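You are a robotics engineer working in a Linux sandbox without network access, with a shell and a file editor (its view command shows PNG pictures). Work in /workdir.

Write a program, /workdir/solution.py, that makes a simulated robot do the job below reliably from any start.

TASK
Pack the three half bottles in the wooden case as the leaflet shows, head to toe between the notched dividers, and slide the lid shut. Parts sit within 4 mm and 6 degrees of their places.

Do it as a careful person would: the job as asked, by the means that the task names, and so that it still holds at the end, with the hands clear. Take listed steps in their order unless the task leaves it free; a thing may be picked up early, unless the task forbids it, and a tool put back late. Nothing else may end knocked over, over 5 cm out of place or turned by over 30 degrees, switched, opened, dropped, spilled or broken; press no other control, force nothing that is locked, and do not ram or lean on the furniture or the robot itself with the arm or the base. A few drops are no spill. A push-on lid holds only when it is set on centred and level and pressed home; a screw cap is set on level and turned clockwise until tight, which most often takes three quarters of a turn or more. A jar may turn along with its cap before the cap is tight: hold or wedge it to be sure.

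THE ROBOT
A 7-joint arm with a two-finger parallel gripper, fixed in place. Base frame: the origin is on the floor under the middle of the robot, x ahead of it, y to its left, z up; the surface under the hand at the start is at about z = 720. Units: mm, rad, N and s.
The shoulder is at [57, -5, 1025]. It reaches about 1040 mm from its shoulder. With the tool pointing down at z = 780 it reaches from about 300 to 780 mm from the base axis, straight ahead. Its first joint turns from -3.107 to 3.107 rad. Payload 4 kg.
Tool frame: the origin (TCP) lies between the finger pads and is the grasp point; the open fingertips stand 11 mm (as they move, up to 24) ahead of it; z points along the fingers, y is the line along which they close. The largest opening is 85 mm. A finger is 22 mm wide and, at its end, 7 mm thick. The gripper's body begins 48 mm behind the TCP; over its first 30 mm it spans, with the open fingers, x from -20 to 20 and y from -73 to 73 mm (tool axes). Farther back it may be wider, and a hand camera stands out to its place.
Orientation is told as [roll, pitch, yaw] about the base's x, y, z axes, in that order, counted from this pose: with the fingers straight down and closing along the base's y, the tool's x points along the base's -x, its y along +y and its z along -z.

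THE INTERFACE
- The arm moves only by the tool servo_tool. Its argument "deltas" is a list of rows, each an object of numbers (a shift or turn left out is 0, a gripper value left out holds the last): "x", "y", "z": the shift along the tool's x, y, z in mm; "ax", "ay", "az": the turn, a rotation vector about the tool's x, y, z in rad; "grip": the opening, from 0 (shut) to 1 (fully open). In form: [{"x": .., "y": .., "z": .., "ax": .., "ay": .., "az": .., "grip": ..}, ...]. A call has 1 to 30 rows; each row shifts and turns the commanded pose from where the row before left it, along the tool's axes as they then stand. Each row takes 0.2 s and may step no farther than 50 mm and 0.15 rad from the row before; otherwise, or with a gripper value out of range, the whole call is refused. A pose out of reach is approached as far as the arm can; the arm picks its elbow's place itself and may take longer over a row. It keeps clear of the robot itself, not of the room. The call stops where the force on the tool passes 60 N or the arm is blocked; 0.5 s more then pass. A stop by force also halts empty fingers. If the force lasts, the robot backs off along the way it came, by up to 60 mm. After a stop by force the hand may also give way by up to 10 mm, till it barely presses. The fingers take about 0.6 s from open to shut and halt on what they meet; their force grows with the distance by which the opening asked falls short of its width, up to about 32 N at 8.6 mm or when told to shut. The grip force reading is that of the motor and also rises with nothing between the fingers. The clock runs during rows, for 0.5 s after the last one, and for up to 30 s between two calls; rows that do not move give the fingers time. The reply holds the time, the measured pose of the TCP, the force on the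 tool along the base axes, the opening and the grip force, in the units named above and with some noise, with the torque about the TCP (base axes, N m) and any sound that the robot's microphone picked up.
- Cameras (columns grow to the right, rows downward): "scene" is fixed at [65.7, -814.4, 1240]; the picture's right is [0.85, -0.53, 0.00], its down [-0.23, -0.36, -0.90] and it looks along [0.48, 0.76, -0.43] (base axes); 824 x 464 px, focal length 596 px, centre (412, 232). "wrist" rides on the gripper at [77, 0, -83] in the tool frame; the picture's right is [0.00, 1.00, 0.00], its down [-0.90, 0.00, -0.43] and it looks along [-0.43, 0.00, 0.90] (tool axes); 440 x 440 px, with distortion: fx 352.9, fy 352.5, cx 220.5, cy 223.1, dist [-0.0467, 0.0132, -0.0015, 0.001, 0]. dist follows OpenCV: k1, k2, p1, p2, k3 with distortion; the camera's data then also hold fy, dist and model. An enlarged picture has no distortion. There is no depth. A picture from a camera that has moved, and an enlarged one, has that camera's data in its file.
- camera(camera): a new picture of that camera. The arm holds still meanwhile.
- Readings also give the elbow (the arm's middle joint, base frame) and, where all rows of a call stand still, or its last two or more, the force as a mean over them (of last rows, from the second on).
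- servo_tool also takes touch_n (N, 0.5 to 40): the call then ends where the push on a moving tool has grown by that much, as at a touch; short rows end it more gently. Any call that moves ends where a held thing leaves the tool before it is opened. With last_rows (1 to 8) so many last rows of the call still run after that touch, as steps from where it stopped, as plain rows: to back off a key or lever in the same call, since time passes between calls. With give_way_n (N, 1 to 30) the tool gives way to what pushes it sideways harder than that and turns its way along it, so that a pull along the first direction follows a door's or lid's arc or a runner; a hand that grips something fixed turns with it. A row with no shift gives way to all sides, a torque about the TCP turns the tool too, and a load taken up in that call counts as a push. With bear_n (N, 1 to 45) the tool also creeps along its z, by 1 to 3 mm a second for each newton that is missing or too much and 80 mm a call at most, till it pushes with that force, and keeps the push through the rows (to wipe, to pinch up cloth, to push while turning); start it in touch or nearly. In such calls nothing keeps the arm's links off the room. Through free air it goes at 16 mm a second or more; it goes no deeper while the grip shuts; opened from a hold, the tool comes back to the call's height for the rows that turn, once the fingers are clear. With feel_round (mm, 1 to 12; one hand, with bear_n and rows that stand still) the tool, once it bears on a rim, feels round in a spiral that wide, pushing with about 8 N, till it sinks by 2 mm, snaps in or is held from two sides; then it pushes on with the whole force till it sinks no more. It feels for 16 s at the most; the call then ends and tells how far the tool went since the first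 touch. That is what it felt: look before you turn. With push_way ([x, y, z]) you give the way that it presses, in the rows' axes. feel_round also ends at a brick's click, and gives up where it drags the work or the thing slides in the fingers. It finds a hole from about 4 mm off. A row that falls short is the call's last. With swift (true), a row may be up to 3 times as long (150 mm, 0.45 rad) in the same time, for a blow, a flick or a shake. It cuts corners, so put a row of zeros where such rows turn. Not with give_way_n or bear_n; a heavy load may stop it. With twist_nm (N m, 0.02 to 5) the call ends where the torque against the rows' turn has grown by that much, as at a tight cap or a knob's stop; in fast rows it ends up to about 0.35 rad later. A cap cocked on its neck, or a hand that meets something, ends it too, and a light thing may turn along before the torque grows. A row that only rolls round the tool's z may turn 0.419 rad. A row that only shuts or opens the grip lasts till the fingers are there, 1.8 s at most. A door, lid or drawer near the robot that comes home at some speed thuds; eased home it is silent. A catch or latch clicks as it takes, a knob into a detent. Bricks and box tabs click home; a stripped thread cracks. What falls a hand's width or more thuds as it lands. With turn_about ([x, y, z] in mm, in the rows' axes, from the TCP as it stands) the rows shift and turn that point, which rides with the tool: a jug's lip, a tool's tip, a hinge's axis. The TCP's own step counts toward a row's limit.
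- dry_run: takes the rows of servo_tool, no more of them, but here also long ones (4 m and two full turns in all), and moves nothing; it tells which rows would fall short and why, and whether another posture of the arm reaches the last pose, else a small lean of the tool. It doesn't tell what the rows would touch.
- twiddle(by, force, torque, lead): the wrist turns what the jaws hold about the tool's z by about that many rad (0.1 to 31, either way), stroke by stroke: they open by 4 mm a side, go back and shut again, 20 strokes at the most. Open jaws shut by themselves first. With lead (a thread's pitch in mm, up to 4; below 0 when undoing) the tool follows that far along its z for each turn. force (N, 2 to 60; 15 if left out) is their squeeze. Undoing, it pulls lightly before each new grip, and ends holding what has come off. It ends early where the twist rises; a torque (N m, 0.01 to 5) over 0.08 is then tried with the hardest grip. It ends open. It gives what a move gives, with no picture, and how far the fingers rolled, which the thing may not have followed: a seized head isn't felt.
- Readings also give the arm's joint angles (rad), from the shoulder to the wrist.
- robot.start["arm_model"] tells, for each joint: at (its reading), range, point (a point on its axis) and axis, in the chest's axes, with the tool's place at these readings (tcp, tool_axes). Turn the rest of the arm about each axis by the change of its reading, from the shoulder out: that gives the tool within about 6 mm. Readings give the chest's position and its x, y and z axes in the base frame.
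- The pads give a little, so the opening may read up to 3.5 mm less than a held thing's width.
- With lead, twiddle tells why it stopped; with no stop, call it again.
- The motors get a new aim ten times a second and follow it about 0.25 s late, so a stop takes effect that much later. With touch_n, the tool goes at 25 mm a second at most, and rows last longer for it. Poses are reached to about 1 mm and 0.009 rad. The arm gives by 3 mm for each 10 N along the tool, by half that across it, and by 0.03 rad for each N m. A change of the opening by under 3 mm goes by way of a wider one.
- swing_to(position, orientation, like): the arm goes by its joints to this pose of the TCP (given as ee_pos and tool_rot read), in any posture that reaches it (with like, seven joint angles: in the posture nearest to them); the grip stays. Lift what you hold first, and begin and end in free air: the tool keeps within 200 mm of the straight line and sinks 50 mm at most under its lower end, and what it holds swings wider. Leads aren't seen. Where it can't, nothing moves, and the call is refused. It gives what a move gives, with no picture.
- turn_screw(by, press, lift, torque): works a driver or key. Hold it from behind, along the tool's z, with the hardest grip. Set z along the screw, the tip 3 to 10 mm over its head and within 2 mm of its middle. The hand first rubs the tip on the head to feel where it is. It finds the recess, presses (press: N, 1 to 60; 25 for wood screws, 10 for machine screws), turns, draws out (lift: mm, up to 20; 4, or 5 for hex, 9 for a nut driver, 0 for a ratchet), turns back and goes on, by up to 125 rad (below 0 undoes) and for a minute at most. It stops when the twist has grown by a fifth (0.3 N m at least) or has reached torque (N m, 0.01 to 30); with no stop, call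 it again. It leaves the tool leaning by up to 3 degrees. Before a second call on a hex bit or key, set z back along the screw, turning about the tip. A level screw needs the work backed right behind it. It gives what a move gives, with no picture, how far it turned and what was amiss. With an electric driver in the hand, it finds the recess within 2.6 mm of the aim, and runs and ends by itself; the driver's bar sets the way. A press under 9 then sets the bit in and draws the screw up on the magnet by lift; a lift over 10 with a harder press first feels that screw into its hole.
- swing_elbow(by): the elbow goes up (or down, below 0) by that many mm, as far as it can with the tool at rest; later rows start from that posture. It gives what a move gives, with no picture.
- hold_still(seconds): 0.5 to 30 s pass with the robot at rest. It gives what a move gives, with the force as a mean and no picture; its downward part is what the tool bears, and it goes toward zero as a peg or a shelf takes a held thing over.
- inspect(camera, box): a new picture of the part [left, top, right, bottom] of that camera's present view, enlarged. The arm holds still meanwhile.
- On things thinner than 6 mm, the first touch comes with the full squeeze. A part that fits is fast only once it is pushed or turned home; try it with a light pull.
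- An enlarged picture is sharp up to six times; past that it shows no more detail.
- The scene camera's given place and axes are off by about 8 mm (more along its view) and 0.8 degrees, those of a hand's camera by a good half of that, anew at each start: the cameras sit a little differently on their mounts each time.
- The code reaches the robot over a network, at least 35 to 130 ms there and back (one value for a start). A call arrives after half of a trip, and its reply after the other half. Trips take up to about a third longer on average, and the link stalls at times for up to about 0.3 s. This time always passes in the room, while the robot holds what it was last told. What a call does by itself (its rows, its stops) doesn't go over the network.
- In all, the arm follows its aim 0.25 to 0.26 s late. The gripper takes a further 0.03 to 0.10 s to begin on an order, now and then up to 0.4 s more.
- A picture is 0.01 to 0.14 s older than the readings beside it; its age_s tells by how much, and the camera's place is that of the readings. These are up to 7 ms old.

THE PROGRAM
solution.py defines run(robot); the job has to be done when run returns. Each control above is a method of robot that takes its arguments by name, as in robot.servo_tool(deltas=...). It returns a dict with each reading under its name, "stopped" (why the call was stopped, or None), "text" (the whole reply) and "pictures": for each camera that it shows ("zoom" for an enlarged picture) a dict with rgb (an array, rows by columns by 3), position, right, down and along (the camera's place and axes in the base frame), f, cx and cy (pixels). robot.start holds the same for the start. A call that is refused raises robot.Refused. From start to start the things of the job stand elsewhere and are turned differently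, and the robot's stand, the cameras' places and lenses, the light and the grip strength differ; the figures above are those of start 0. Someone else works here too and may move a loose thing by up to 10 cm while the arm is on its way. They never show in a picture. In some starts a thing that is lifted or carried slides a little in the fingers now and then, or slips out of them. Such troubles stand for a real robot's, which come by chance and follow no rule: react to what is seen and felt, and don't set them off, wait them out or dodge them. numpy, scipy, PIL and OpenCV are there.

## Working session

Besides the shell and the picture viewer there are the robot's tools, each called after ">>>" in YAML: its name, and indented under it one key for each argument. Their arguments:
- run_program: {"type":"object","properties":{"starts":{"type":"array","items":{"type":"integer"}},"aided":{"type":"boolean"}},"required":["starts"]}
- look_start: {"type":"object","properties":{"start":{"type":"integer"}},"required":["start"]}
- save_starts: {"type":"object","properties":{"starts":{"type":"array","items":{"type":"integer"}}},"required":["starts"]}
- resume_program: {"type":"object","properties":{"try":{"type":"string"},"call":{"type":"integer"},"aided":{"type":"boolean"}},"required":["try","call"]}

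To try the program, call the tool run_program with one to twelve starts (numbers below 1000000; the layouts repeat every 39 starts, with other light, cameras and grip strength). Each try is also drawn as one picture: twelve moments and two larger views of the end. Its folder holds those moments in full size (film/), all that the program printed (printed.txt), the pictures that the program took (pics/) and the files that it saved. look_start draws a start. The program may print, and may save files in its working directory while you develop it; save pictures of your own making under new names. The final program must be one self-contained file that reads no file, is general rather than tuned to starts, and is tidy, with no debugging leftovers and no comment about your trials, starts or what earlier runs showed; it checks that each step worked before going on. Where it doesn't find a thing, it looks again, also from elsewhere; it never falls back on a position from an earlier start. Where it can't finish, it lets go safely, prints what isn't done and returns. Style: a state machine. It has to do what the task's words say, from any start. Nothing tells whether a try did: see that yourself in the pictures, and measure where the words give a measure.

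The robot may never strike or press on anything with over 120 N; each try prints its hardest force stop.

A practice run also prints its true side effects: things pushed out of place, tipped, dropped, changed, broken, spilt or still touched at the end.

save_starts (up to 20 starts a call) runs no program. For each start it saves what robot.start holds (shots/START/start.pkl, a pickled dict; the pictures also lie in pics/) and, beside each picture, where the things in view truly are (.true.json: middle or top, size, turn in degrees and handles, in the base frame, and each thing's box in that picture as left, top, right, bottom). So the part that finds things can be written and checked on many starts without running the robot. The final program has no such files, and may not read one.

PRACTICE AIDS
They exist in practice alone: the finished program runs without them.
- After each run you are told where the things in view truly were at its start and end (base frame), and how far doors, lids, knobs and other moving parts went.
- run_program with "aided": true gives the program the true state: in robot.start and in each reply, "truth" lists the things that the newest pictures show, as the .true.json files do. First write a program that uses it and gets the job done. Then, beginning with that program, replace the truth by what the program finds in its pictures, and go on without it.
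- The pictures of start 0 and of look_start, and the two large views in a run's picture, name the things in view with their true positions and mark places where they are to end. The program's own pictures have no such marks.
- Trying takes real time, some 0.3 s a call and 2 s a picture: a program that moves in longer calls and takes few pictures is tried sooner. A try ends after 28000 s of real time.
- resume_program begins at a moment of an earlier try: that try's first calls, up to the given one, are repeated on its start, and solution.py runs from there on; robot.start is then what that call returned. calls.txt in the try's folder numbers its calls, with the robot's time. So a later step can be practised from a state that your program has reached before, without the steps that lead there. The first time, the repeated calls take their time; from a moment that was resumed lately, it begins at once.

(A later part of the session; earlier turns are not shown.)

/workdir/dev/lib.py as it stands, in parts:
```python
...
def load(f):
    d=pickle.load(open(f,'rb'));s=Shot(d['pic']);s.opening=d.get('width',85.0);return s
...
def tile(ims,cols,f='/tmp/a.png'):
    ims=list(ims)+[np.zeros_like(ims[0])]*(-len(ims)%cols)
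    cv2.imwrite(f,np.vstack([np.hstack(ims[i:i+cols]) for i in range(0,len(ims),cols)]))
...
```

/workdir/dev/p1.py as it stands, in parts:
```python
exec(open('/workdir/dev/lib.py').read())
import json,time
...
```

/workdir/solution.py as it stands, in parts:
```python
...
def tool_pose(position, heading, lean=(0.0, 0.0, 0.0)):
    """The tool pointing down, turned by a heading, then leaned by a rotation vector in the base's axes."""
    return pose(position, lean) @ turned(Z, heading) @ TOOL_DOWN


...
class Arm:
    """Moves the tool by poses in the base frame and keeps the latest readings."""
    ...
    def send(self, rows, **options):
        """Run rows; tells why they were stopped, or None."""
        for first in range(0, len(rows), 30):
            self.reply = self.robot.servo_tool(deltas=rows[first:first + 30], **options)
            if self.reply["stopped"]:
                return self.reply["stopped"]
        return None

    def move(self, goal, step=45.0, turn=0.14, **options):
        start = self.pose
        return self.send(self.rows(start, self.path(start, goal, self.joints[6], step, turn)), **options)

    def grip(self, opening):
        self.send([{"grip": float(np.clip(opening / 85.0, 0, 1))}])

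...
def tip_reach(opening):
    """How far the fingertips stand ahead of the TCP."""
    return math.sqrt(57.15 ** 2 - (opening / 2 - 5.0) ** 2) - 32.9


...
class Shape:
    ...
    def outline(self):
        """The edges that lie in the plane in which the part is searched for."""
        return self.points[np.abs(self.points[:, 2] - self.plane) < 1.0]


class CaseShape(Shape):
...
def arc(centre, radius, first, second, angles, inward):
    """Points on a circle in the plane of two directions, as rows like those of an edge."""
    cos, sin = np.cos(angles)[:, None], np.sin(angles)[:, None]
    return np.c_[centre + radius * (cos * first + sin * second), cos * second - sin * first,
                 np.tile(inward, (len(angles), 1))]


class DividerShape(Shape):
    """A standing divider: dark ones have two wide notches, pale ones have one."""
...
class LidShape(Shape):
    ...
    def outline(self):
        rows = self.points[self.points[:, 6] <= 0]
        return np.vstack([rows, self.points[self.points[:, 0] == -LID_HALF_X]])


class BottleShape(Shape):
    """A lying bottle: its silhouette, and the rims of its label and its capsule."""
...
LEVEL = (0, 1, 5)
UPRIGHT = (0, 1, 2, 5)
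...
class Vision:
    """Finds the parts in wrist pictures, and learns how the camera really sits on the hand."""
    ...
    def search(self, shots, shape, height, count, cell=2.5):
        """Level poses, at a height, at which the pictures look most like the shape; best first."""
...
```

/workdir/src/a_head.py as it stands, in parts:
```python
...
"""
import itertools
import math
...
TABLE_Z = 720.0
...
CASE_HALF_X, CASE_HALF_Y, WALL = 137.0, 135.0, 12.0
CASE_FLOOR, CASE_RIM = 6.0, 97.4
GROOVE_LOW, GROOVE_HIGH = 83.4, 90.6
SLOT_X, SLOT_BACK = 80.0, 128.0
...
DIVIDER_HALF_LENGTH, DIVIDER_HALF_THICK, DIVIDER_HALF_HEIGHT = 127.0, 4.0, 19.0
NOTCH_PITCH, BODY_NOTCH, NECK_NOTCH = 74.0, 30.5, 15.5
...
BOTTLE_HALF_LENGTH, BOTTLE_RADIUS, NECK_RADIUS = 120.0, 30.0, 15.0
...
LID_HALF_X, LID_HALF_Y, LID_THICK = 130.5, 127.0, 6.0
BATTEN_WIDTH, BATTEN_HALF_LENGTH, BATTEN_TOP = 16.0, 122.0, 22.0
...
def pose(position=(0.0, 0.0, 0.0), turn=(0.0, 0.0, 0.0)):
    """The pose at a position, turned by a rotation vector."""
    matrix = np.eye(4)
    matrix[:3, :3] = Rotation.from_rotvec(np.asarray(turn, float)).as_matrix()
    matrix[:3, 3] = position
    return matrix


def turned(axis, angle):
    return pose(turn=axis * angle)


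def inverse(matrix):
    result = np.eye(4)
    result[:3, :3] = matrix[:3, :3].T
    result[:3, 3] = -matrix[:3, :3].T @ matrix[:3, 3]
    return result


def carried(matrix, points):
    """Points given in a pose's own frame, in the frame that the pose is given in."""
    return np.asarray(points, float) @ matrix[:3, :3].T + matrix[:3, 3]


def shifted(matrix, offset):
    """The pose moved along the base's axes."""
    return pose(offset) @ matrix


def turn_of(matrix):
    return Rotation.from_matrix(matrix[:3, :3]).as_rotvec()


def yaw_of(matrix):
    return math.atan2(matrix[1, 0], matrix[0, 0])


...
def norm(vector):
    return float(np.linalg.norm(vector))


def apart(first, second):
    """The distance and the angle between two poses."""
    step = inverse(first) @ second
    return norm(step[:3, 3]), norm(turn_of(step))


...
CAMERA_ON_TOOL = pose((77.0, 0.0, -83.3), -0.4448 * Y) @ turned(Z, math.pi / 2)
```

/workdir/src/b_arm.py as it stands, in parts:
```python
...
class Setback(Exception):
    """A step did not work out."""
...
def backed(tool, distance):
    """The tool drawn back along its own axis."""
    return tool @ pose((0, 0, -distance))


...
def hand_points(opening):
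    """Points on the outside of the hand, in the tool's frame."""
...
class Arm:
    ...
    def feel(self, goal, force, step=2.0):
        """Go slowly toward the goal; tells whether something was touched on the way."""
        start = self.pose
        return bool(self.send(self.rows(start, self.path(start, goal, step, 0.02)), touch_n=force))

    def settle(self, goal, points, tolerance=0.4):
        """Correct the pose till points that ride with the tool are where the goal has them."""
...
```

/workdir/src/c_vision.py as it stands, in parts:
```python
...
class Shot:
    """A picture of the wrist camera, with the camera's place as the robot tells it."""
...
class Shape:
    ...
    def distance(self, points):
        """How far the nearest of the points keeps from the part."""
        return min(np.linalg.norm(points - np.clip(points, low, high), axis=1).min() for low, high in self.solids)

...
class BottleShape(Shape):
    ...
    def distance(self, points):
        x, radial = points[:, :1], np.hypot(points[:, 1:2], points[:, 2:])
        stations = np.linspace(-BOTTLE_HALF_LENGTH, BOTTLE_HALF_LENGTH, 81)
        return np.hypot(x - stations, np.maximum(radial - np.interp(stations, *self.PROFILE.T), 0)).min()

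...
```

```bash
cd /workdir
cat > src/d_parts.py <<'E'


# ---------------------------------------------------------------- the parts, and how to hold them

class Part:
    """A thing to pack, with its seat in the case's frame. Its pose is where it was last seen, or None.

    Each kind of part offers grasps (the tool's pose in the part's frame) and, for each grasp, rests (how the part
    may be let go, in the frame of its destination), both with a cost.
    """

    view = (300.0, 0.4)

    def __init__(self, name, shape, seat):
        self.name, self.shape, self.seat = name, shape, seat
        self.pose = None
        self.packed = False

    def has_colour(self, vision, shots, place):
        """Whether what has this part's shape at a pose has its colour too."""
        return True


class Divider(Part):
    width, opening, release = 8.0, 24.0, 13.0
    rest_height = TABLE_Z + 25.0
    in_hand = (0, 1, 2, 4, 5)
    least_share = 0.7
    view = (300.0, 0.0)
    GRIP_DEPTH = 8.0

    def __init__(self, wood, lower):
        height = CASE_FLOOR + DIVIDER_HALF_HEIGHT * (1 if lower else 3)
        super().__init__(f"{'lower' if lower else 'upper'} {wood} divider", DividerShape(wood, lower),
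                         pose((-SLOT_X if wood == "dark" else SLOT_X, 0, height), math.pi / 2 * Z))
        self.wood, self.lower = wood, lower

    def has_colour(self, vision, shots, place):
        colour = vision.colour(shots, place, self.shape.outline()[:, :3] * (1, 0.3, 1))
        return colour is not None and (colour[1] < 0.66 * colour[0]) == (self.wood == "dark")

    def grasps(self):
        offset = self.shape.land if self.lower else 48.0
        for heading, pitch in itertools.product((0, math.pi), (0, -0.2, 0.2)):
            tips = (-offset * math.cos(heading), 0, DIVIDER_HALF_HEIGHT - self.GRIP_DEPTH)
            yield backed(tool_pose(tips, heading, pitch * Y), tip_reach(self.width)), 4 * abs(pitch)

    def rests(self, grasp, parking):
        """Near the floor the hand is too wide for the end wall, so a lower divider slides the last bit by itself."""
        return [(pose((0, 0, 6.0 if self.lower else 1.5), spin * Z), 0) for spin in (0, math.pi)]


class Bottle(Part):
    width, opening, release = 60.0, 69.0, 65.0
    rest_height = TABLE_Z + 43.0
    in_hand = (0, 1, 2, 4, 5)
    least_share = 0.55
    BALANCE, GRIP_DEPTH, WALL_LEAN = -20.0, 10.0, 0.38

    def __init__(self, wine, side):
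        super().__init__(f"{wine} bottle", BottleShape(),
                         pose((0, side * NOTCH_PITCH, 43.5), (0 if side else math.pi) * Z))
        self.wine, self.side = wine, side
        self.roll = 0.0

    def has_colour(self, vision, shots, place):
        capsule = np.vstack([arc(x * X, NECK_RADIUS, Z, Y, np.linspace(-0.7, 0.7, 5), X)[:, :3]
                             for x in np.linspace(72, 114, 8)])
        colour = vision.colour(shots, place, capsule)
        if colour is None:
            return False
        red, green, blue = colour
        if green < 0.45 * red and blue < 0.45 * red:
            return self.wine == "red"
        return self.wine == "white" if blue < 0.45 * green else self.wine == "rose" and blue > max(0.75 * red, 70)

    def grasp(self, heading, lean, pitch, offset):
        tool = pose((self.BALANCE + offset, 0, 0), lean * X) @ tool_pose((0, 0, 0), heading, pitch * Y)
        return backed(tool, tip_reach(self.width) - self.GRIP_DEPTH)

    def grasps(self):
        leans = np.arange(-5, 6) * self.WALL_LEAN / 4
        for heading, lean, pitch, offset in itertools.product((0, math.pi), leans, np.arange(-3, 4) * 0.1, (0, -34)):
            yield self.grasp(heading, lean, pitch, offset), 1.5 * abs(pitch) + abs(offset) / 30

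    def rests(self, grasp, parking):
        """Next to a wall the hand has to lean toward the middle of the case. The label should end on top."""
        held = math.atan2(grasp[1, 2], -grasp[2, 2])
        leans = np.arange(-3, 4) * self.WALL_LEAN / 4 if parking else [self.WALL_LEAN * self.side]
        return [(turned(X, lean - held), (1 if parking else 2) * abs(self.roll + lean - held)) for lean in leans]


class Lid(Part):
    width, opening, release = BATTEN_WIDTH, 36.0, 30.0
    rest_height = TABLE_Z + 26.0
    in_hand = (0, 5)
    least_share = 0.7
    view = (370.0, 0.4)

    def __init__(self):
        super().__init__("lid", LidShape(), pose((WALL - CASE_HALF_X + LID_HALF_X, 0, GROOVE_LOW)))

    def grasps(self):
        for heading, lean in itertools.product((-math.pi / 2, math.pi / 2), np.arange(-7, 8) * 0.15):
            tips = (LID_HALF_X - BATTEN_WIDTH / 2, 0, LID_THICK + 1.5 + 11 * abs(math.sin(lean)))
            yield backed(tool_pose(tips, heading, lean * X), tip_reach(self.width)), abs(lean)

    def rests(self, grasp, parking):
        return [(np.eye(4), 0)]


def clearance(tool, opening, obstacles):
    """How far the hand keeps from the table and from obstacles (pairs of shape and pose) on its way to a pose."""
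    points = hand_points(opening)
    points = np.vstack([carried(backed(tool, back), points) for back in (0, 6, 14, 25, 40)])
    return min([points[:, 2].min() - TABLE_Z,
                *(shape.distance(carried(inverse(place), points)) for shape, place in obstacles)])
E
cat > src/e_machine.py <<'E'


# ---------------------------------------------------------------- the job

class State(enum.Enum):
    SURVEY = enum.auto()
    CHOOSE = enum.auto()
    FIND = enum.auto()
    PICK = enum.auto()
    CARRY = enum.auto()
    SET_DIVIDER = enum.auto()
    SET_BOTTLE = enum.auto()
    SLIDE_LID = enum.auto()
    CHECK = enum.auto()
    RECOVER = enum.auto()
    DONE = enum.auto()


class Packer:
    """The state machine: each state is a method that returns the next state."""

    LIFT = 110.0
    TRAVEL_Z = TABLE_Z + 160.0

    def __init__(self, robot):
        self.arm, self.vision = Arm(robot), Vision()
        self.case_shape, self.case = CaseShape(), None
        self.rose, self.red, self.white = Bottle("rose", 1), Bottle("red", -1), Bottle("white", 0)
        self.lid = Lid()
        # The leaflet's order; the middle bottle goes in last, as the hand needs its room for the outer ones.
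        self.parts = [Divider("dark", True), Divider("pale", True), self.rose, self.red, self.white,
                      Divider("dark", False), Divider("pale", False), self.lid]
        self.overview = []
        self.free_cradle = None
        self.part = self.parking = self.rest = self.hold = None

    def run(self):
        state = State.SURVEY
        state = _resume(self) or state  #DBG
        while state is not State.DONE:
            _mark(self, state)  #DBG
            try:
                state = getattr(self, state.name.lower())()
            except Setback as setback:
                print(f"{state.name.lower()}, {self.part.name if self.part else 'case'}: {setback}")
                state = State.RECOVER

    # ------------------------------------------------------------ looking

    def travel(self, goal, **pace):
        """Go to a pose, passing above everything on the table."""
        start = self.arm.pose
        over = [shifted(end, (self.TRAVEL_Z - end[2, 3]) * Z) for end in (start, goal) if end[2, 3] < self.TRAVEL_Z - 15]
        self.arm.move(*over, goal, **pace)

    def look(self, target, distance, tilt, heading=-math.pi):
        """A picture of a point; the tool tilts away from the robot, and more so where the reach asks for it."""
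        outward = np.cross(target - self.arm.kinematics.shoulder, Z)
        for extra in np.arange(0, 0.8, 0.1):
            tool = tool_pose((0, 0, 0), heading, extra * outward / norm(outward) - tilt * Y)
            tool = shifted(tool, target - carried(tool @ CAMERA_ON_TOOL, distance * np.array([0, -0.13, 1])))
            if self.arm.kinematics.margin(tool) > 0.1:
                self.travel(tool)
                return self.arm.shot()
        raise Setback("no view of the place is within reach")

    def others(self, part):
        """The shapes and poses of everything known but a part."""
        things = [(other.shape, other.pose) for other in self.parts if other is not part and other.pose is not None]
        return things if part is None else [(self.case_shape, self.case), *things]

    def fit(self, shots, part, place, freedom, reaches):
        """Fit a part, or the case for None, minding what the other things hide."""
        fit = self.vision.fit(shots, part.shape if part else self.case_shape, place, freedom, reaches,
                              [(shape.boxes, other) for shape, other in self.others(part)])
        _p('    fit', part.name if part else 'case', _sh(fit.pose), 'share %.2f/%d sc %.2f' % (fit.share, fit.seen, fit.scatter), 'd', _d(place, fit.pose))  #DBG
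        return fit

    def set_case(self, place):
        self.case = place
        for part in self.parts:
            if part.packed:
                part.pose = place @ part.seat

    def refit_case(self, shots):
        fit = self.fit(shots, None, self.case, LEVEL, (8, 4, 2, 1))
        if fit.share < 0.6:
            raise Setback("the case is not where it was")
        self.set_case(fit.pose)

    def identify(self, shots, part, places):
        """The best fit of a part that starts from any of the places, or None."""
        fits = [self.fit(shots, part, place, LEVEL, (8, 4, 2, 1)) for place in places]
        fits = [fit for fit in fits if fit.share >= part.least_share and fit.seen > 40
                and part.has_colour(self.vision, shots, fit.pose)]
        return max(fits, key=lambda fit: fit.share, default=None)

    # ------------------------------------------------------------ planning

    def destination(self):
        return self.free_cradle if self.parking else self.case @ self.part.seat

    def plan(self):
        """The grasp and the rest with the fewest drawbacks among those that the arm reaches and that touch nothing."""
        part, margin, destination = self.part, self.arm.kinematics.margin, self.destination()
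        ways = []
        for grasp, grasp_cost in part.grasps():
            pick = part.pose @ grasp
            at_pick = min(margin(pick), margin(shifted(pick, self.LIFT * Z)))
            for rest, rest_cost in part.rests(grasp, self.parking) if at_pick > 0 else ():
                put = destination @ rest @ grasp
                before = shifted(put, 275 * destination[:3, 0] + 40 * Z if part is self.lid else self.LIFT * Z)
                least = min(at_pick, margin(put), margin(before))
                if least > 0:
                    ways.append((grasp_cost + rest_cost + 2 * max(0, 0.3 - least), grasp, rest))
        obstacles = self.others(part)
        for _, grasp, rest in sorted(ways, key=lambda way: way[0]):
            if (clearance(part.pose @ grasp, part.opening, obstacles) > 2
                    and clearance(destination @ rest @ grasp, part.release, obstacles) > 1.5):
                _p('    plan', round(_, 2), grasp[:3, 3].round(1), 'z', (part.pose @ grasp)[:3, 2].round(2), (destination @ rest @ grasp)[:3, 2].round(2))  #DBG
                return grasp, rest
        raise Setback("there is no room to grip it")

    # ------------------------------------------------------------ states

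    def survey(self):
        """Look over the table, find the case, and learn the camera's mount from views all round it."""
        self.overview = [self.look(np.array([610, y, TABLE_Z + 40]), 480, 0.35) for y in (-270, 50, 370)]
        places = [place @ turned(Z, quarter * math.pi / 2) for quarter in range(4)
                  for place in self.vision.search(self.overview, self.case_shape, TABLE_Z, 2)]
        fit = max((self.fit(self.overview, None, place, UPRIGHT, (10, 6, 3, 2, 1)) for place in places),
                  key=lambda fit: fit.share)
        middle = carried(fit.pose, CASE_RIM * Z)
        shots = [self.look(middle, 330, 0.15, -1.5 * math.pi), self.look(middle + 70 * Y, 380, 0.3),
                 self.look(middle, 310, 0.75), self.look(middle - 70 * Y, 380, 0.3),
                 self.look(middle, 330, 0.15, -0.5 * math.pi)]
        fit = self.vision.fit(shots + self.overview, self.case_shape, fit.pose, UPRIGHT, (10, 7, 4, 3, 2, 1.5, 1, 1),
                              calibrate=True)
        _p('    calibrated', _sh(fit.pose), fit.share, fit.scatter, self.vision.mount[:3, 3].round(2), turn_of(self.vision.mount).round(4))  #DBG
        self.set_case(fit.pose)
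        for part in self.parts:
            fit = self.identify(self.overview, part, self.vision.search(self.overview, part.shape, part.rest_height, 6))
            part.pose = fit and fit.pose
        return State.CHOOSE

    def choose(self):
        self.part = next((part for part in self.parts if not part.packed), None)
        self.parking = self.part is self.red and apart(self.red.pose, self.white.pose)[0] < 110
        if self.parking:
            self.part = self.white
        return State.FIND if self.part else State.DONE

    def find(self):
        part = self.part
        shot = self.look(part.pose[:3, 3], *part.view)
        fit = self.identify([shot], part, [part.pose])
        if fit is None:
            raise Setback("not found")
        part.pose = fit.pose
        return State.PICK

    def pick(self):
        arm, part = self.arm, self.part
        grasp, self.rest = self.plan()
        self.travel(shifted(part.pose @ grasp, self.LIFT * Z))
        arm.grip(part.opening)
        fit = self.fit([arm.shot()], part, part.pose, LEVEL, (3, 1.5, 1))
        if fit.share < 0.5 or apart(fit.pose, part.pose)[0] > 3:
            raise Setback("it has moved")
        part.pose = fit.pose
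        tool = part.pose @ grasp
        arm.move(backed(tool, 45), backed(tool, 18), step=25)
        arm.settle(backed(tool, 18), np.zeros((1, 3)), 0.6)
        if arm.feel(tool, 4) and apart(arm.pose, tool)[0] > 3:
            raise Setback("the fingers met something")
        arm.settle(tool, np.zeros((1, 3)), 0.6)
        arm.grip(0)
        if abs(arm.opening + 1.5 - part.width) > 3.5:
            raise Setback("the fingers missed it")
        self.hold = inverse(arm.pose) @ part.pose
        _p('    hold', _d(inverse(grasp), self.hold))  #DBG
        self.fit([arm.shot()], part, part.pose, part.in_hand, (3, 1.5, 1, 0.7))  #DBG
        if part is self.rose:
            self.free_cradle = part.pose
        return State.CARRY

    def carry(self):
        arm, part = self.arm, self.part
        start = arm.pose
        arm.move(shifted(start, 25 * Z), step=6)
        arm.move(shifted(start, self.LIFT * Z), step=25)
        if part is self.lid:
            return State.SLIDE_LID
        arm.move(shifted(self.destination() @ self.rest @ inverse(self.hold), self.LIFT * Z), step=30, turn=0.12)
        shot = arm.shot()
        fit = self.fit([shot], part, shot.tool @ self.hold, part.in_hand, (5, 3, 1.5, 1, 0.7))
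        part.pose = fit.pose
        self.hold = inverse(shot.tool) @ part.pose
        if not self.parking:
            self.refit_case([shot])
        return State.SET_DIVIDER if isinstance(part, Divider) else State.SET_BOTTLE

    def let_go(self):
        arm = self.arm
        self.part.pose = arm.pose @ self.hold
        arm.grip(self.part.release)
        self.hold = None
        arm.move(backed(arm.pose, 30), step=8)
        arm.move(backed(arm.pose, 70))

    def set_divider(self):
        arm, part = self.arm, self.part
        tool = self.destination() @ self.rest @ inverse(self.hold)
        entry = shifted(tool, (CASE_RIM + 3 - (part.seat @ self.rest)[2, 3] + DIVIDER_HALF_HEIGHT) * Z)
        ends = carried(self.hold, [(s * DIVIDER_HALF_LENGTH, 0, -DIVIDER_HALF_HEIGHT) for s in (-1, 1)])
        arm.move(entry, step=6)
        arm.settle(entry, ends)
        arm.shot()  #DBG
        if arm.feel(shifted(entry, -12 * Z), 2.5, 1.0):
            raise Setback("it missed the slots")
        if arm.feel(tool, 8, 3.0) and apart(arm.pose, tool)[0] > 4:
            raise Setback("it stuck in the slots")
        self.let_go()
        return State.CHECK

    def set_bottle(self):
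        arm, part = self.arm, self.part
        tool = self.destination() @ self.rest @ inverse(self.hold)
        ends = carried(self.hold, [(s * BOTTLE_HALF_LENGTH, 0, 0) for s in (-1, 1)])
        arm.move(shifted(tool, 90 * Z), step=10)
        arm.settle(shifted(tool, 90 * Z), ends, 0.7)
        if arm.feel(shifted(tool, 12 * Z), 4, 4.0):
            raise Setback("it met something on the way down")
        arm.settle(shifted(tool, 12 * Z), ends, 0.7)
        arm.feel(shifted(tool, -3 * Z), 4, 1.0)
        _p('    at', _d(self.destination() @ self.rest, arm.pose @ self.hold))  #DBG
        self.let_go()
        part.roll += turn_of(self.rest)[0]
        return State.CHECK

    def slide_lid(self):
        return State.DONE

    def check(self):
        part = self.part
        self.arm.grip(85)
        if self.parking:
            part.pose = self.free_cradle
            return State.CHOOSE
        middle = carried(self.case, (CASE_RIM - 20) * Z)
        shots = [self.look(middle, 320, 0.35)]
        self.refit_case(shots)
        self.fit(shots, part, self.destination(), (0, 1, 2, 4, 5), (4, 2, 1, 1))
        part.packed = True
        self.set_case(self.case)
        return State.CHOOSE

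    def recover(self):
        self.arm.shot()
        return State.DONE


def run(robot):
    robot = _Log(robot)  #DBG
    Packer(robot).run()
    robot.save()  #DBG
E
sed -i 's/^import itertools/import enum\nimport itertools/' src/a_head.py
cat > dev/log.py <<'E'


# ---- development log
import pickle as _pk, atexit as _ax, os as _os, time as _tm
class _Log:
    def __init__(s, robot):
        s._r = robot; s.start = robot.start; s.Refused = robot.Refused; s.calls = []; s.tag = ''; s.n = 0
        if _RESUME:
            s.first = _pk.load(open('/workdir/runs/%s/first.pkl' % _RESUME[0], 'rb')); s.now = robot.start; s.start = s.first; s.n = _RESUME[1]
        _pk.dump(dict(s.start), open('first.pkl', 'wb'))
        s.f = open('calls.pkl', 'wb')
    def __getattr__(s, n):
        f = getattr(s._r, n)
        def g(**k):
            r = f(**k); s.n += 1
            rec = {a: b for a, b in r.items() if a != 'pictures'}
            rec['pics'] = {c: {a: b for a, b in p.items()} for c, p in r.get('pictures', {}).items()}
            if rec['pics']: _p('      picture, call', s.n)
            _pk.dump((n, s.tag, k, rec, s.n), s.f); s.f.flush()
            return r
        return g
    def save(s): pass
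def _sh(T): return '%s yaw %.2f tilt %s' % (T[:3,3].round(1), math.degrees(yaw_of(T)), np.degrees(T[2,:2]).round(1))
def _d(A, B):
    D = inverse(A) @ B
    return '%s %s' % (D[:3,3].round(1), np.degrees(turn_of(D)).round(1))
_DBG = open('dbg.txt', 'w', buffering=1)
def _p(*a): print(*a, file=_DBG)
def _st(arm, tag=''):
    r = arm.reply
    _p(tag, arm.robot.n, 't', r['time'], arm.pose[:3,3].round(1), r['tool_rot'], 'F', r['wrist_force'], 'T', r['torque'], 'w', r['width'], r['grip_force'], 'q', np.round(r['joint angles'],1), (r['stopped'] or '')[:70])
_T0 = _tm.time()
def _mark(m, state):
    r = m.arm.robot; r.tag = state.name + ' ' + (m.part.name if m.part else '')
    _p('==', state.name, m.part.name if m.part else '', 'call', r.n, 't', m.arm.reply['time'], 'real %.0f cpu %.0f' % (_tm.time() - _T0, _tm.process_time()))
    def flat(o):
        return {k: (('part', m.parts.index(v)) if isinstance(v, Part) else v) for k, v in o.__dict__.items() if k not in ('arm', 'vision', 'parts', 'case_shape', 'shape', 'overview') and not isinstance(v, (Shot, list, enum.Enum))}
    _os.makedirs('states', exist_ok=True)
    _pk.dump((state.name, flat(m), [{k: v for k, v in flat(p).items() if k != 'seat'} for p in m.parts], m.vision.mount), open('states/%d.pkl' % r.n, 'wb'))
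def _resume(m):
    if not _RESUME: return None
    name, d, ps, m.vision.mount = _pk.load(open('/workdir/runs/%s/states/%d.pkl' % _RESUME[:2], 'rb'))
    for k, v in d.items(): setattr(m, k, m.parts[v[1]] if isinstance(v, tuple) and v and isinstance(v[0], str) and v[0] == 'part' else v)
    for p, e in zip(m.parts, ps): p.__dict__.update(e)
    m.arm.reply = m.arm.robot.now
    if 'width' not in m.arm.reply: m.arm.send([{}])
    return State[name]
np.set_printoptions(suppress=True, linewidth=200)
E
cat > dev/mk.sh <<'E'
#!/bin/bash
# mk.sh [try call] [extra.py]
cd /workdir
R=None; if [ -n "$2" ]; then R="('$1', $2)"; X=$3; else X=$1; fi
(cat src/*.py dev/log.py; echo "_RESUME = $R"; [ -n "$X" ] && cat $X) > solution.py; python3 -m py_compile solution.py
E
dev/mk.sh
```

```text
(no output)
```

>>> run_program:
  starts: [15]
  aided: true

```text
start 15: the program ran to its end; ended at 113 s after 44 calls; force stops 0; side effects: case wide is still touched; picture: runs/009_start15/film.png
truly, at the start (base frame, mm): wooden case middle [597.0, 101.0, 769.0], turned -92.0 degrees; wide notched divider middle [460.0, 400.0, 745.0], turned -90.0 degrees; wide notched divider middle [500.0, 400.0, 745.0], turned -90.0 degrees; narrow notched divider middle [460.0, -200.0, 745.0], turned -90.0 degrees; narrow notched divider middle [500.0, -200.0, 745.0], turned -90.0 degrees; red wine half bottle middle [734.0, 400.0, 763.0], turned 180.0 degrees; white wine half bottle middle [660.0, 400.0, 763.0], turned 0.0 degrees; rose wine half bottle middle [586.0, 400.0, 763.0], turned 180.0 degrees; sliding lid middle [667.0, -214.0, 757.0], turned -90.0 degrees
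truly, at the end (base frame, mm): wooden case middle [595.0, 102.0, 769.0], turned -92.0 degrees; wide notched divider middle [598.0, 182.0, 771.0], turned -2.0 degrees; wide notched divider middle [500.0, 400.0, 745.0], turned -90.0 degrees; narrow notched divider middle [460.0, -200.0, 745.0], turned -90.0 degrees; narrow notched divider middle [500.0, -200.0, 745.0], turned -90.0 degrees; red wine half bottle middle [734.0, 400.0, 763.0], turned 180.0 degrees; white wine half bottle middle [660.0, 400.0, 763.0], turned 0.0 degrees; rose wine half bottle middle [586.0, 400.0, 763.0], turned 180.0 degrees; sliding lid middle [667.0, -214.0, 757.0], turned -90.0 degrees; leaflet middle [936.0, 244.0, 853.0], turned -91.0 degrees
set_divider, lower dark divider: it stuck in the slots
```

```bash
cd /workdir; sed -n '/calibrated/,$p' $(ls -d runs/* | tail -1)/dbg.txt | grep -v "share 0.[0-5].*/" | cut -c1-210 | head -120
```

```text
    calibrated [596.7 102.5 719.8] yaw -91.79 tilt [0. 0.] 0.9718253968253968 0.2331457757847922 [-3.69  1.75  2.18] [-0.0024  0.0012  0.002 ]
    fit lower dark divider [460.1 400.6 745. ] yaw 90.07 tilt [0. 0.] share 0.93/166 sc 0.30 d [-0.3 -0.   0. ] [0.  0.  0.1]
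    fit lower pale divider [ 459.9 -199.   745. ] yaw 89.91 tilt [0. 0.] share 0.97/169 sc 0.30 d [0.1 0.2 0. ] [ 0.   0.  -0.1]
    fit rose bottle [734.6 401.2 763. ] yaw -89.75 tilt [0. 0.] share 0.66/222 sc 0.34 d [ 2.2 -0.4  0. ] [0.  0.  0.3]
    fit rose bottle [586.2 400.2 763. ] yaw -89.89 tilt [0. 0.] share 0.88/226 sc 0.38 d [3.2 1.1 0. ] [0.  0.  0.1]
    fit rose bottle [660.7 401.3 763. ] yaw 90.01 tilt [0. 0.] share 0.88/200 sc 0.36 d [-2.  -0.7  0. ] [0. 0. 0.]
    fit red bottle [734.6 401.2 763. ] yaw -89.75 tilt [0. 0.] share 0.66/222 sc 0.34 d [ 2.2 -0.4  0. ] [0.  0.  0.3]
    fit red bottle [586.2 400.2 763. ] yaw -89.88 tilt [0. 0.] share 0.87/194 sc 0.39 d [3.2 1.1 0. ] [0.  0.  0.1]
    fit red bottle [660.7 401.3 763. ] yaw 90.01 tilt [0. 0.] share 0.88/200 sc 0.36 d [-2.  -0.7  0. ] [0. 0. 0.]
    fit white bottle [736.2 401.  763. ] yaw -90.92 tilt [0. 0.] share 0.65/147 sc 0.36 d [2.3 1.2 0. ] [ 0.   0.  -0.9]
    fit white bottle [586.2 400.2 763. ] yaw -89.88 tilt [0. 0.] share 0.87/194 sc 0.39 d [3.2 1.1 0. ] [0.  0.  0.1]
    fit white bottle [660.7 401.3 763. ] yaw 90.01 tilt [0. 0.] share 0.88/200 sc 0.36 d [-2.  -0.7  0. ] [0. 0. 0.]
    fit upper dark divider [500.  400.3 745. ] yaw 90.03 tilt [0. 0.] share 0.92/180 sc 0.34 d [-0.6  0.   0. ] [0. 0. 0.]
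    fit upper dark divider [ 499.7 -198.8  745. ] yaw 89.93 tilt [0. 0.] share 0.87/227 sc 0.24 d [-2.2  2.9  0. ] [ 0.   0.  -0.1]
    fit upper dark divider [500.  421.4 745. ] yaw 90.07 tilt [0. 0.] share 0.79/169 sc 0.37 d [0.4 2.5 0. ] [0.  0.  2.6]
    fit upper dark divider [ 499.7 -142.7  745. ] yaw 89.88 tilt [0. 0.] share 0.72/234 sc 0.25 d [-1.1  2.8  0. ] [ 0.   0.  -0.1]
    fit upper pale divider [ 499.7 -198.8  745. ] yaw 89.95 tilt [0. 0.] share 0.86/227 sc 0.26 d [0.3 0.3 0. ] [ 0.   0.  -0.1]
    fit upper pale divider [499.8 399.8 745. ] yaw 90.02 tilt [0. 0.] share 0.82/181 sc 0.34 d [1.4 0.2 0. ] [0. 0. 0.]
    fit upper pale divider [499.8 386.6 745. ] yaw 90.04 tilt [0. 0.] share 0.79/180 sc 0.34 d [3.2 0.2 0. ] [0. 0. 0.]
    fit upper pale divider [449.  101.1 745. ] yaw 88.21 tilt [0. 0.] share 0.84/82 sc 0.26 d [-2.3  3.6  0. ] [ 0.   0.  -1.8]
    fit lid [ 666.5 -212.9  746. ] yaw -89.97 tilt [0. 0.] share 0.99/355 sc 0.33 d [-1.2 -1.1  0. ] [0. 0. 0.]
== CHOOSE  call 16 t 43.2 real 75 cpu 35
== FIND lower dark divider call 16 t 43.2 real 75 cpu 35
      send 17 t 70.7 [475.5 400.4 950.4] [-0.002, -0.001, -3.138] F [0.8, -0.9, 0.4] T [0.03, 0.03, 0.0] w 85.1 0.2 q [ 0.7  0.7 -0.1  1.1  0.1  1.3 -0.8] 
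      picture, call 18
    fit lower dark divider [460.1 400.9 745. ] yaw 90.07 tilt [0. 0.] share 0.94/140 sc 0.27 d [ 0.3 -0.   0. ] [0. 0. 0.]
== PICK lower dark divider call 18 t 70.7 real 92 cpu 35
    plan 0 [-29.5   0.   35.2] z [-0.  0. -1.] [-0.  0. -1.]
      send 19 t 74.8 [460.2 370.4 888.8] [0.002, 0.004, 1.574] F [0.3, -1.1, -0.5] T [-0.01, -0.01, -0.03] w 85.1 0.0 q [ 0.9  0.7  0.2  1.4 -0.2  1.1 -2.2] 
      send 20 t 76.2 [460.2 370.4 888.8] [0.002, 0.004, 1.574] F [0.0, -0.2, -0.2] T [-0.02, 0.0, -0.03] w 23.8 0.1 q [ 0.9  0.7  0.2  1.4 -0.2  1.1 -2.2] 
      picture, call 21
    fit lower dark divider [460.  400.1 745. ] yaw 90.00 tilt [0. 0.] share 0.94/140 sc 0.39 d [-0.7  0.1  0. ] [ 0.   0.  -0.1]
      send 22 t 79.4 [458.8 371.3 797.7] [0.0, 0.0, 1.569] F [-0.4, -0.3, -0.8] T [-0.02, -0.02, 0.01] w 23.8 0.1 q [ 0.9  0.8  0.2  1.5 -0.2  0.9 -2.2] 
      settle 0 1.17
      send 23 t 80.4 [461.5 371.2 798.7] [0.0, 0.0, 1.569] F [-0.2, -0.1, -1.5] T [-0.03, -0.01, 0.03] w 23.8 0.1 q [ 0.9  0.8  0.2  1.5 -0.2  0.9 -2.2] 
      settle 1 1.53
      send 24 t 81.4 [459.9 370.3 798.9] [0.0, 0.0, 1.569] F [-0.3, 0.1, 0.4] T [-0.02, -0.01, -0.02] w 23.8 0.1 q [ 0.9  0.8  0.2  1.5 -0.2  0.9 -2.2] 
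      settle 2 0.69
      send 25 t 84.0 [459.9 370.5 780.8] [0.0, 0.0, 1.569] F [-0.3, 0.3, 0.4] T [0.02, 0.03, 0.02] w 23.8 0.0 q [ 0.9  0.8  0.2  1.5 -0.2  0.8 -2.2] 
      settle 0 0.59
      send 26 t 85.1 [460.2 370.3 780.7] [0.0, 0.0, 1.574] F [0.5, 0.2, 0.1] T [-0.03, 0.01, -0.04] w 8.0 21.9 q [ 0.9  0.8  0.2  1.5 -0.2  0.8 -2.1] 
    hold [ 0.4  0.1 -0.5] [ 0.   0.  -0.2]
      picture, call 27
    fit lower dark divider [459.9 400.2 746.7] yaw 90.28 tilt [ 1.1 -0. ] share 0.97/40 sc 0.36 d [0.1 0.1 1.7] [-0.  -1.1  0.3]
== CARRY lower dark divider call 27 t 85.1 real 107 cpu 35
      send 28 t 87.2 [459.3 370.2 805.6] [0.0, 0.0, 1.574] F [0.0, 0.2, -0.2] T [-0.02, -0.01, 0.0] w 8.0 22.2 q [ 0.9  0.8  0.2  1.5 -0.2  0.9 -2.2] 
      send 29 t 89.5 [459.7 370.9 890.9] [0.0, 0.0, 1.574] F [0.6, 0.4, -0.7] T [0.0, 0.02, -0.01] w 8.0 21.8 q [ 0.9  0.7  0.2  1.4 -0.2  1.1 -2.2] 
      send 30 t 93.7 [630.7 179.  895.4] [0.001, 0.003, 3.112] F [0.2, 1.0, -1.1] T [0.05, -0.02, -0.02] w 8.0 22.0 q [ 0.2  0.8 -0.1  1.1  0.1  1.2 -0.4] 
      picture, call 31
    fit case [596.6 102.3 719.8] yaw -91.72 tilt [0. 0.] share 0.99/78 sc 0.16 d [ 0.2 -0.1  0. ] [0.  0.  0.1]
== SET_DIVIDER lower dark divider call 31 t 93.7 real 120 cpu 35
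      send 32 t 95.5 [628.4 182.3 881.9] [0.0, -0.004, 3.112] F [-0.6, -0.4, -1.1] T [0.0, -0.03, 0.0] w 8.0 21.9 q [ 0.2  0.8 -0.1  1.1  0.1  1.2 -0.4] 
      settle 0 1.87
      send 33 t 96.4 [628.2 182.6 880.7] [0.002, 0.006, 3.103] F [-0.2, -0.6, -0.4] T [0.0, 0.01, -0.02] w 8.0 21.1 q [ 0.3  0.8 -0.1  1.2  0.1  1.2 -0.4] 
      settle 1 1.74
      send 34 t 97.4 [629.8 182.2 880.7] [-0.002, -0.004, 3.112] F [0.7, 0.3, -0.3] T [0.02, -0.01, 0.03] w 8.0 21.9 q [ 0.2  0.8 -0.1  1.1  0.1  1.2 -0.4] 
      settle 2 1.09
      send 35 t 98.4 [628.2 181.9 880.7] [0.001, 0.005, 3.112] F [1.0, -0.2, -0.8] T [-0.02, -0.01, -0.01] w 8.0 22.1 q [ 0.3  0.8 -0.1  1.2  0.1  1.2 -0.4] 
      settle 3 0.74
      send 36 t 99.3 [629.4 181.2 881.8] [-0.002, -0.002, 3.103] F [-0.8, -0.7, -1.0] T [0.0, -0.04, -0.02] w 8.0 21.8 q [ 0.2  0.8 -0.1  1.1  0.1  1.2 -0.4] 
      settle 4 1.45
      send 37 t 100.3 [628.3 182.4 880.6] [0.002, 0.006, 3.112] F [0.9, 1.7, -0.7] T [-0.02, 0.03, 0.0] w 8.0 22.2 q [ 0.3  0.8 -0.1  1.2  0.1  1.2 -0.4] 
      settle 5 1.03
      send 38 t 101.3 [627.9 181.1 880.5] [-0.001, -0.002, 3.103] F [-0.3, -0.5, 0.8] T [0.01, -0.01, -0.02] w 8.0 22.2 q [ 0.2  0.8 -0.1  1.2  0.1  1.2 -0.4] 
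      settle 6 1.09
      send 39 t 102.2 [628.9 181.3 880.3] [0.002, 0.005, 3.112] F [0.3, -0.6, 0.2] T [0.02, -0.05, 0.01] w 8.0 21.3 q [ 0.2  0.8 -0.1  1.2  0.1  1.2 -0.4] 
      settle 7 1.14
      send 40 t 103.2 [628.3 181.4 880.2] [-0.002, -0.002, 3.112] F [-0.4, 0.1, 1.0] T [0.0, -0.02, 0.0] w 8.0 21.6 q [ 0.2  0.8 -0.1  1.1  0.1  1.2 -0.4] 
      picture, call 41
      send 42 t 106.2 [628.  181.4 871.4] [0.0, 0.002, 3.103] F [0.9, 0.5, 1.6] T [0.01, 0.21, -0.02] w 8.0 22.0 q [ 0.3  0.8 -0.1  1.2  0.1  1.1 -0.4] 
      send 43 t 112.5 [629.8 182.7 797.8] [-0.002, 0.012, 3.11] F [0.3, -1.3, 0.2] T [-0.02, 0.01, 0.06] w 8.0 22.0 q [ 0.2  0.9 -0.1  1.2  0.1  1.  -0.4] stopped in row 27: the force on the tool changed by as 
== RECOVER lower dark divider call 43 t 112.5 real 145 cpu 35
      picture, call 44
```

```bash
cd /workdir; cat >> dev/lib.py <<'E'
def calls_of(d):
    out=[]
    with open(glob.glob('/workdir/runs/%s*'%d)[0]+'/calls.pkl','rb') as f:
        while True:
            try: out.append(pickle.load(f))
            except EOFError: return out
def shots_of(d):
    out={};w=85.0
    for n,tag,k,rec,i in calls_of(d):
        w=rec.get('width',w)
        for c,p in rec['pics'].items():
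            s=Shot(p);s.opening=w;s.tag=tag;s.truth=rec.get('truth');out[i]=s
    return out
def state_of(d,i):
    return pickle.load(open(glob.glob('/workdir/runs/%s*'%d)[0]+'/states/%d.pkl'%i,'rb'))
def bgr(s,sc=1.0): return cv2.resize(s.rgb.astype(np.uint8)[:,:,::-1],None,fx=sc,fy=sc,interpolation=cv2.INTER_CUBIC)
E
cat > dev/pv.py <<'E'
exec(open('/workdir/dev/lib.py').read())
S=shots_of(sys.argv[1]);sc=float(sys.argv[2]);ids=[int(a) for a in sys.argv[3:]]
ims=[cv2.resize(bgr(S[i]),(int(440*sc),int(440*sc)),interpolation=cv2.INTER_CUBIC) for i in ids]
for im,i in zip(ims,ids): cv2.putText(im,str(i),(4,16),0,0.6,(0,255,0),2)
tile(ims,min(len(ims),max(1,int(1800/440/sc))))
E
python3 dev/pv.py 009 1 27 31 41 44; grep -A1 "call 31" runs/009*/dbg.txt | head -3; python3 - <<'E'
exec(open('/workdir/dev/lib.py').read())
for n,tag,k,rec,i in calls_of('009'):
    if i in (43,44): print(rec['text'][:900]); print([t for t in rec.get('truth') or [] if 'wide' in t['name'] or 'case' in t['name']])
E
```

```text
      picture, call 31
    fit lower dark divider [600.5 179.  853.7] yaw 178.51 tilt [-0.1  0.1] share 0.59/41 sc 0.38 d [ 0.   0.2 -6. ] [-0.  -0.1  0.4]
--
time: 112.5
ee_pos: [629.9, 181.7, 797.8]
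tool_rot: [-0.002, 0.012, 3.11]
wrist_force: [0.3, -1.3, 0.2]
torque: [-0.02, 0.01, 0.06]
width: 8.0
grip_force: 22.0
joint angles: [0.239, 0.922, -0.134, 1.243, 0.133, 0.974, -0.426]
elbow: [383.2, 74.7, 1279.6]
joints allow a turn about the tool's z of: [3.316, -4.014]
chest position: [0.2, 0.0, 1024.8]
chest axes: [[1.0, 0.0, 0.0], [0.0, 1.0, 0.0], [0.0, 0.0, 1.0]]
stopped in row 27: the force on the tool changed by as much as was asked; the commanded pose now lies on the row's line, as far along as the tool got
[{'name': 'wooden case', 'centre': [595.0, 102.0, 769.0], 'size': [274.0, 270.0, 98.0], 'yaw': -92.0, 'tilt': 0, 'foot_top_z': [720.0, 817.0]}, {'name': 'wide notched divider', 'centre': [598.0, 182.0, 771.0], 'size': [254.0, 8.0, 38.0], 'yaw': -2.0, 'tilt': 12, 'foot_top_z': [726.0, 816.0]}, {'name': 'wide notched divider', 'centre': [500.0, 400.0, 745.0], 'size': [254.0, 8.0, 38.0], 'yaw': -90.0, 'tilt': 180, 'foot_top_z': [726.0, 764.0]}]
taken
[{'name': 'wooden case', 'centre': [595.0, 102.0, 769.0], 'size': [274.0, 270.0, 98.0], 'yaw': -92.0, 'tilt': 0, 'foot_top_z': [720.0, 817.0]}, {'name': 'wide notched divider', 'centre': [598.0, 182.0, 771.0], 'size': [254.0, 8.0, 38.0], 'yaw': -2.0, 'tilt': 12, 'foot_top_z': [726.0, 816.0]}, {'name': 'wide notched divider', 'centre': [500.0, 400.0, 745.0], 'size': [254.0, 8.0, 38.0], 'yaw': -90.0, 'tilt': 180, 'foot_top_z': [726.0, 764.0]}]
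```

View /tmp/a.png

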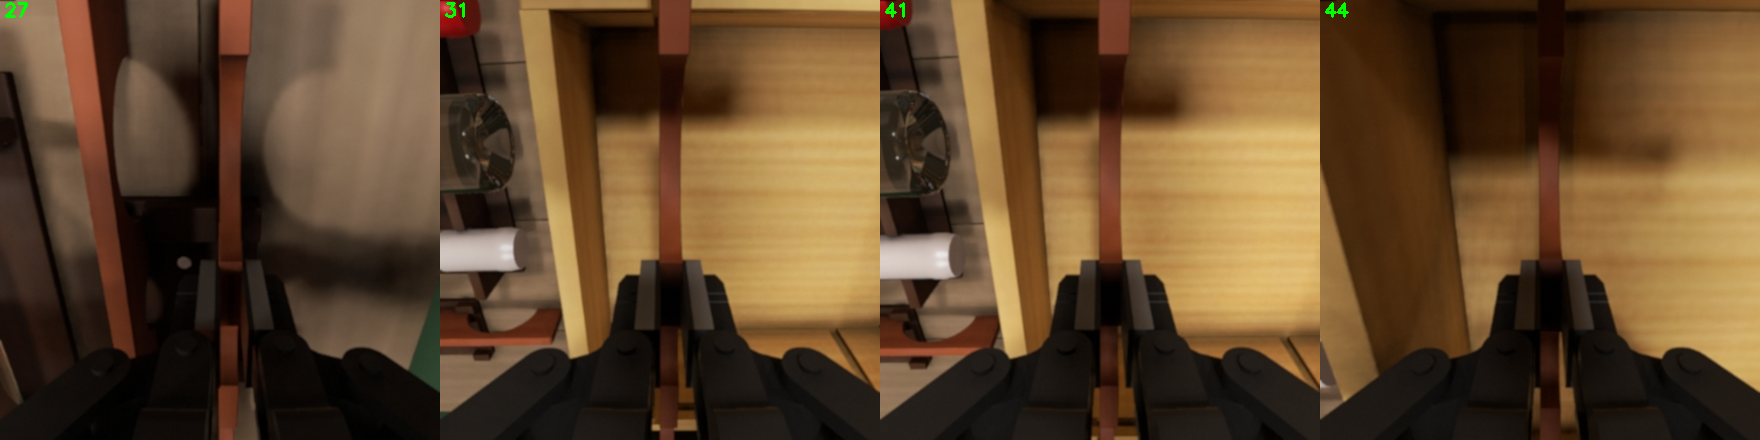

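```bash
cd /workdir; cat > dev/e4.py <<'E'
def run(robot):
    robot=_Log(robot); m=Packer(robot); _resume(m); a=m.arm
    a.send([{},{}])
    T0=a.pose
    def go(key,d,n,**k):
        out=[]
        for i in range(n):
            a.reply=robot.servo_tool(deltas=[{key:d},{}],**k)
            D=inverse(T0)@a.pose
            out.append(np.r_[D[:3,3],1000*turn_of(D),1000*np.array(a.reply['joint angles'])])
        _p(key,d,k); _p(np.array(out).round(1))
    go('x',0.3,10); go('x',-0.3,10); go('y',0.3,8); go('az',0.002,8); go('az',-0.002,8); go('z',0.4,8)
    for i in range(3):
        a.reply=robot.hold_still(seconds=1.0); D=inverse(T0)@a.pose; _p(np.r_[D[:3,3],1000*turn_of(D)].round(1))
    _p(a.reply['text'])
E
dev/mk.sh 009_start15 31 dev/e4.py
```

```text
(no output)
```

>>> resume_program:
  try: "009_start15"
  call: 31
  aided: true

```text
start 15: the program ran to its end; ended at 150 s after 56 calls; force stops 0; side effects: case wide is still touched; picture: runs/010_start15/film.png
truly, at the start (base frame, mm): wooden case middle [597.0, 101.0, 769.0], turned -92.0 degrees; wide notched divider middle [460.0, 400.0, 745.0], turned -90.0 degrees; wide notched divider middle [500.0, 400.0, 745.0], turned -90.0 degrees; narrow notched divider middle [460.0, -200.0, 745.0], turned -90.0 degrees; narrow notched divider middle [500.0, -200.0, 745.0], turned -90.0 degrees; red wine half bottle middle [734.0, 400.0, 763.0], turned 180.0 degrees; white wine half bottle middle [660.0, 400.0, 763.0], turned 0.0 degrees; rose wine half bottle middle [586.0, 400.0, 763.0], turned 180.0 degrees; sliding lid middle [667.0, -214.0, 757.0], turned -90.0 degrees
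truly, at the end (base frame, mm): wooden case middle [597.0, 101.0, 769.0], turned -92.0 degrees; wide notched divider middle [600.0, 178.0, 857.0], turned -2.0 degrees; wide notched divider middle [500.0, 400.0, 745.0], turned -90.0 degrees; narrow notched divider middle [460.0, -200.0, 745.0], turned -90.0 degrees; narrow notched divider middle [500.0, -200.0, 745.0], turned -90.0 degrees; red wine half bottle middle [734.0, 400.0, 763.0], turned 180.0 degrees; white wine half bottle middle [660.0, 400.0, 763.0], turned 0.0 degrees; rose wine half bottle middle [586.0, 400.0, 763.0], turned 180.0 degrees; sliding lid middle [667.0, -214.0, 757.0], turned -90.0 degrees; leaflet middle [936.0, 244.0, 853.0], turned -91.0 degrees
```

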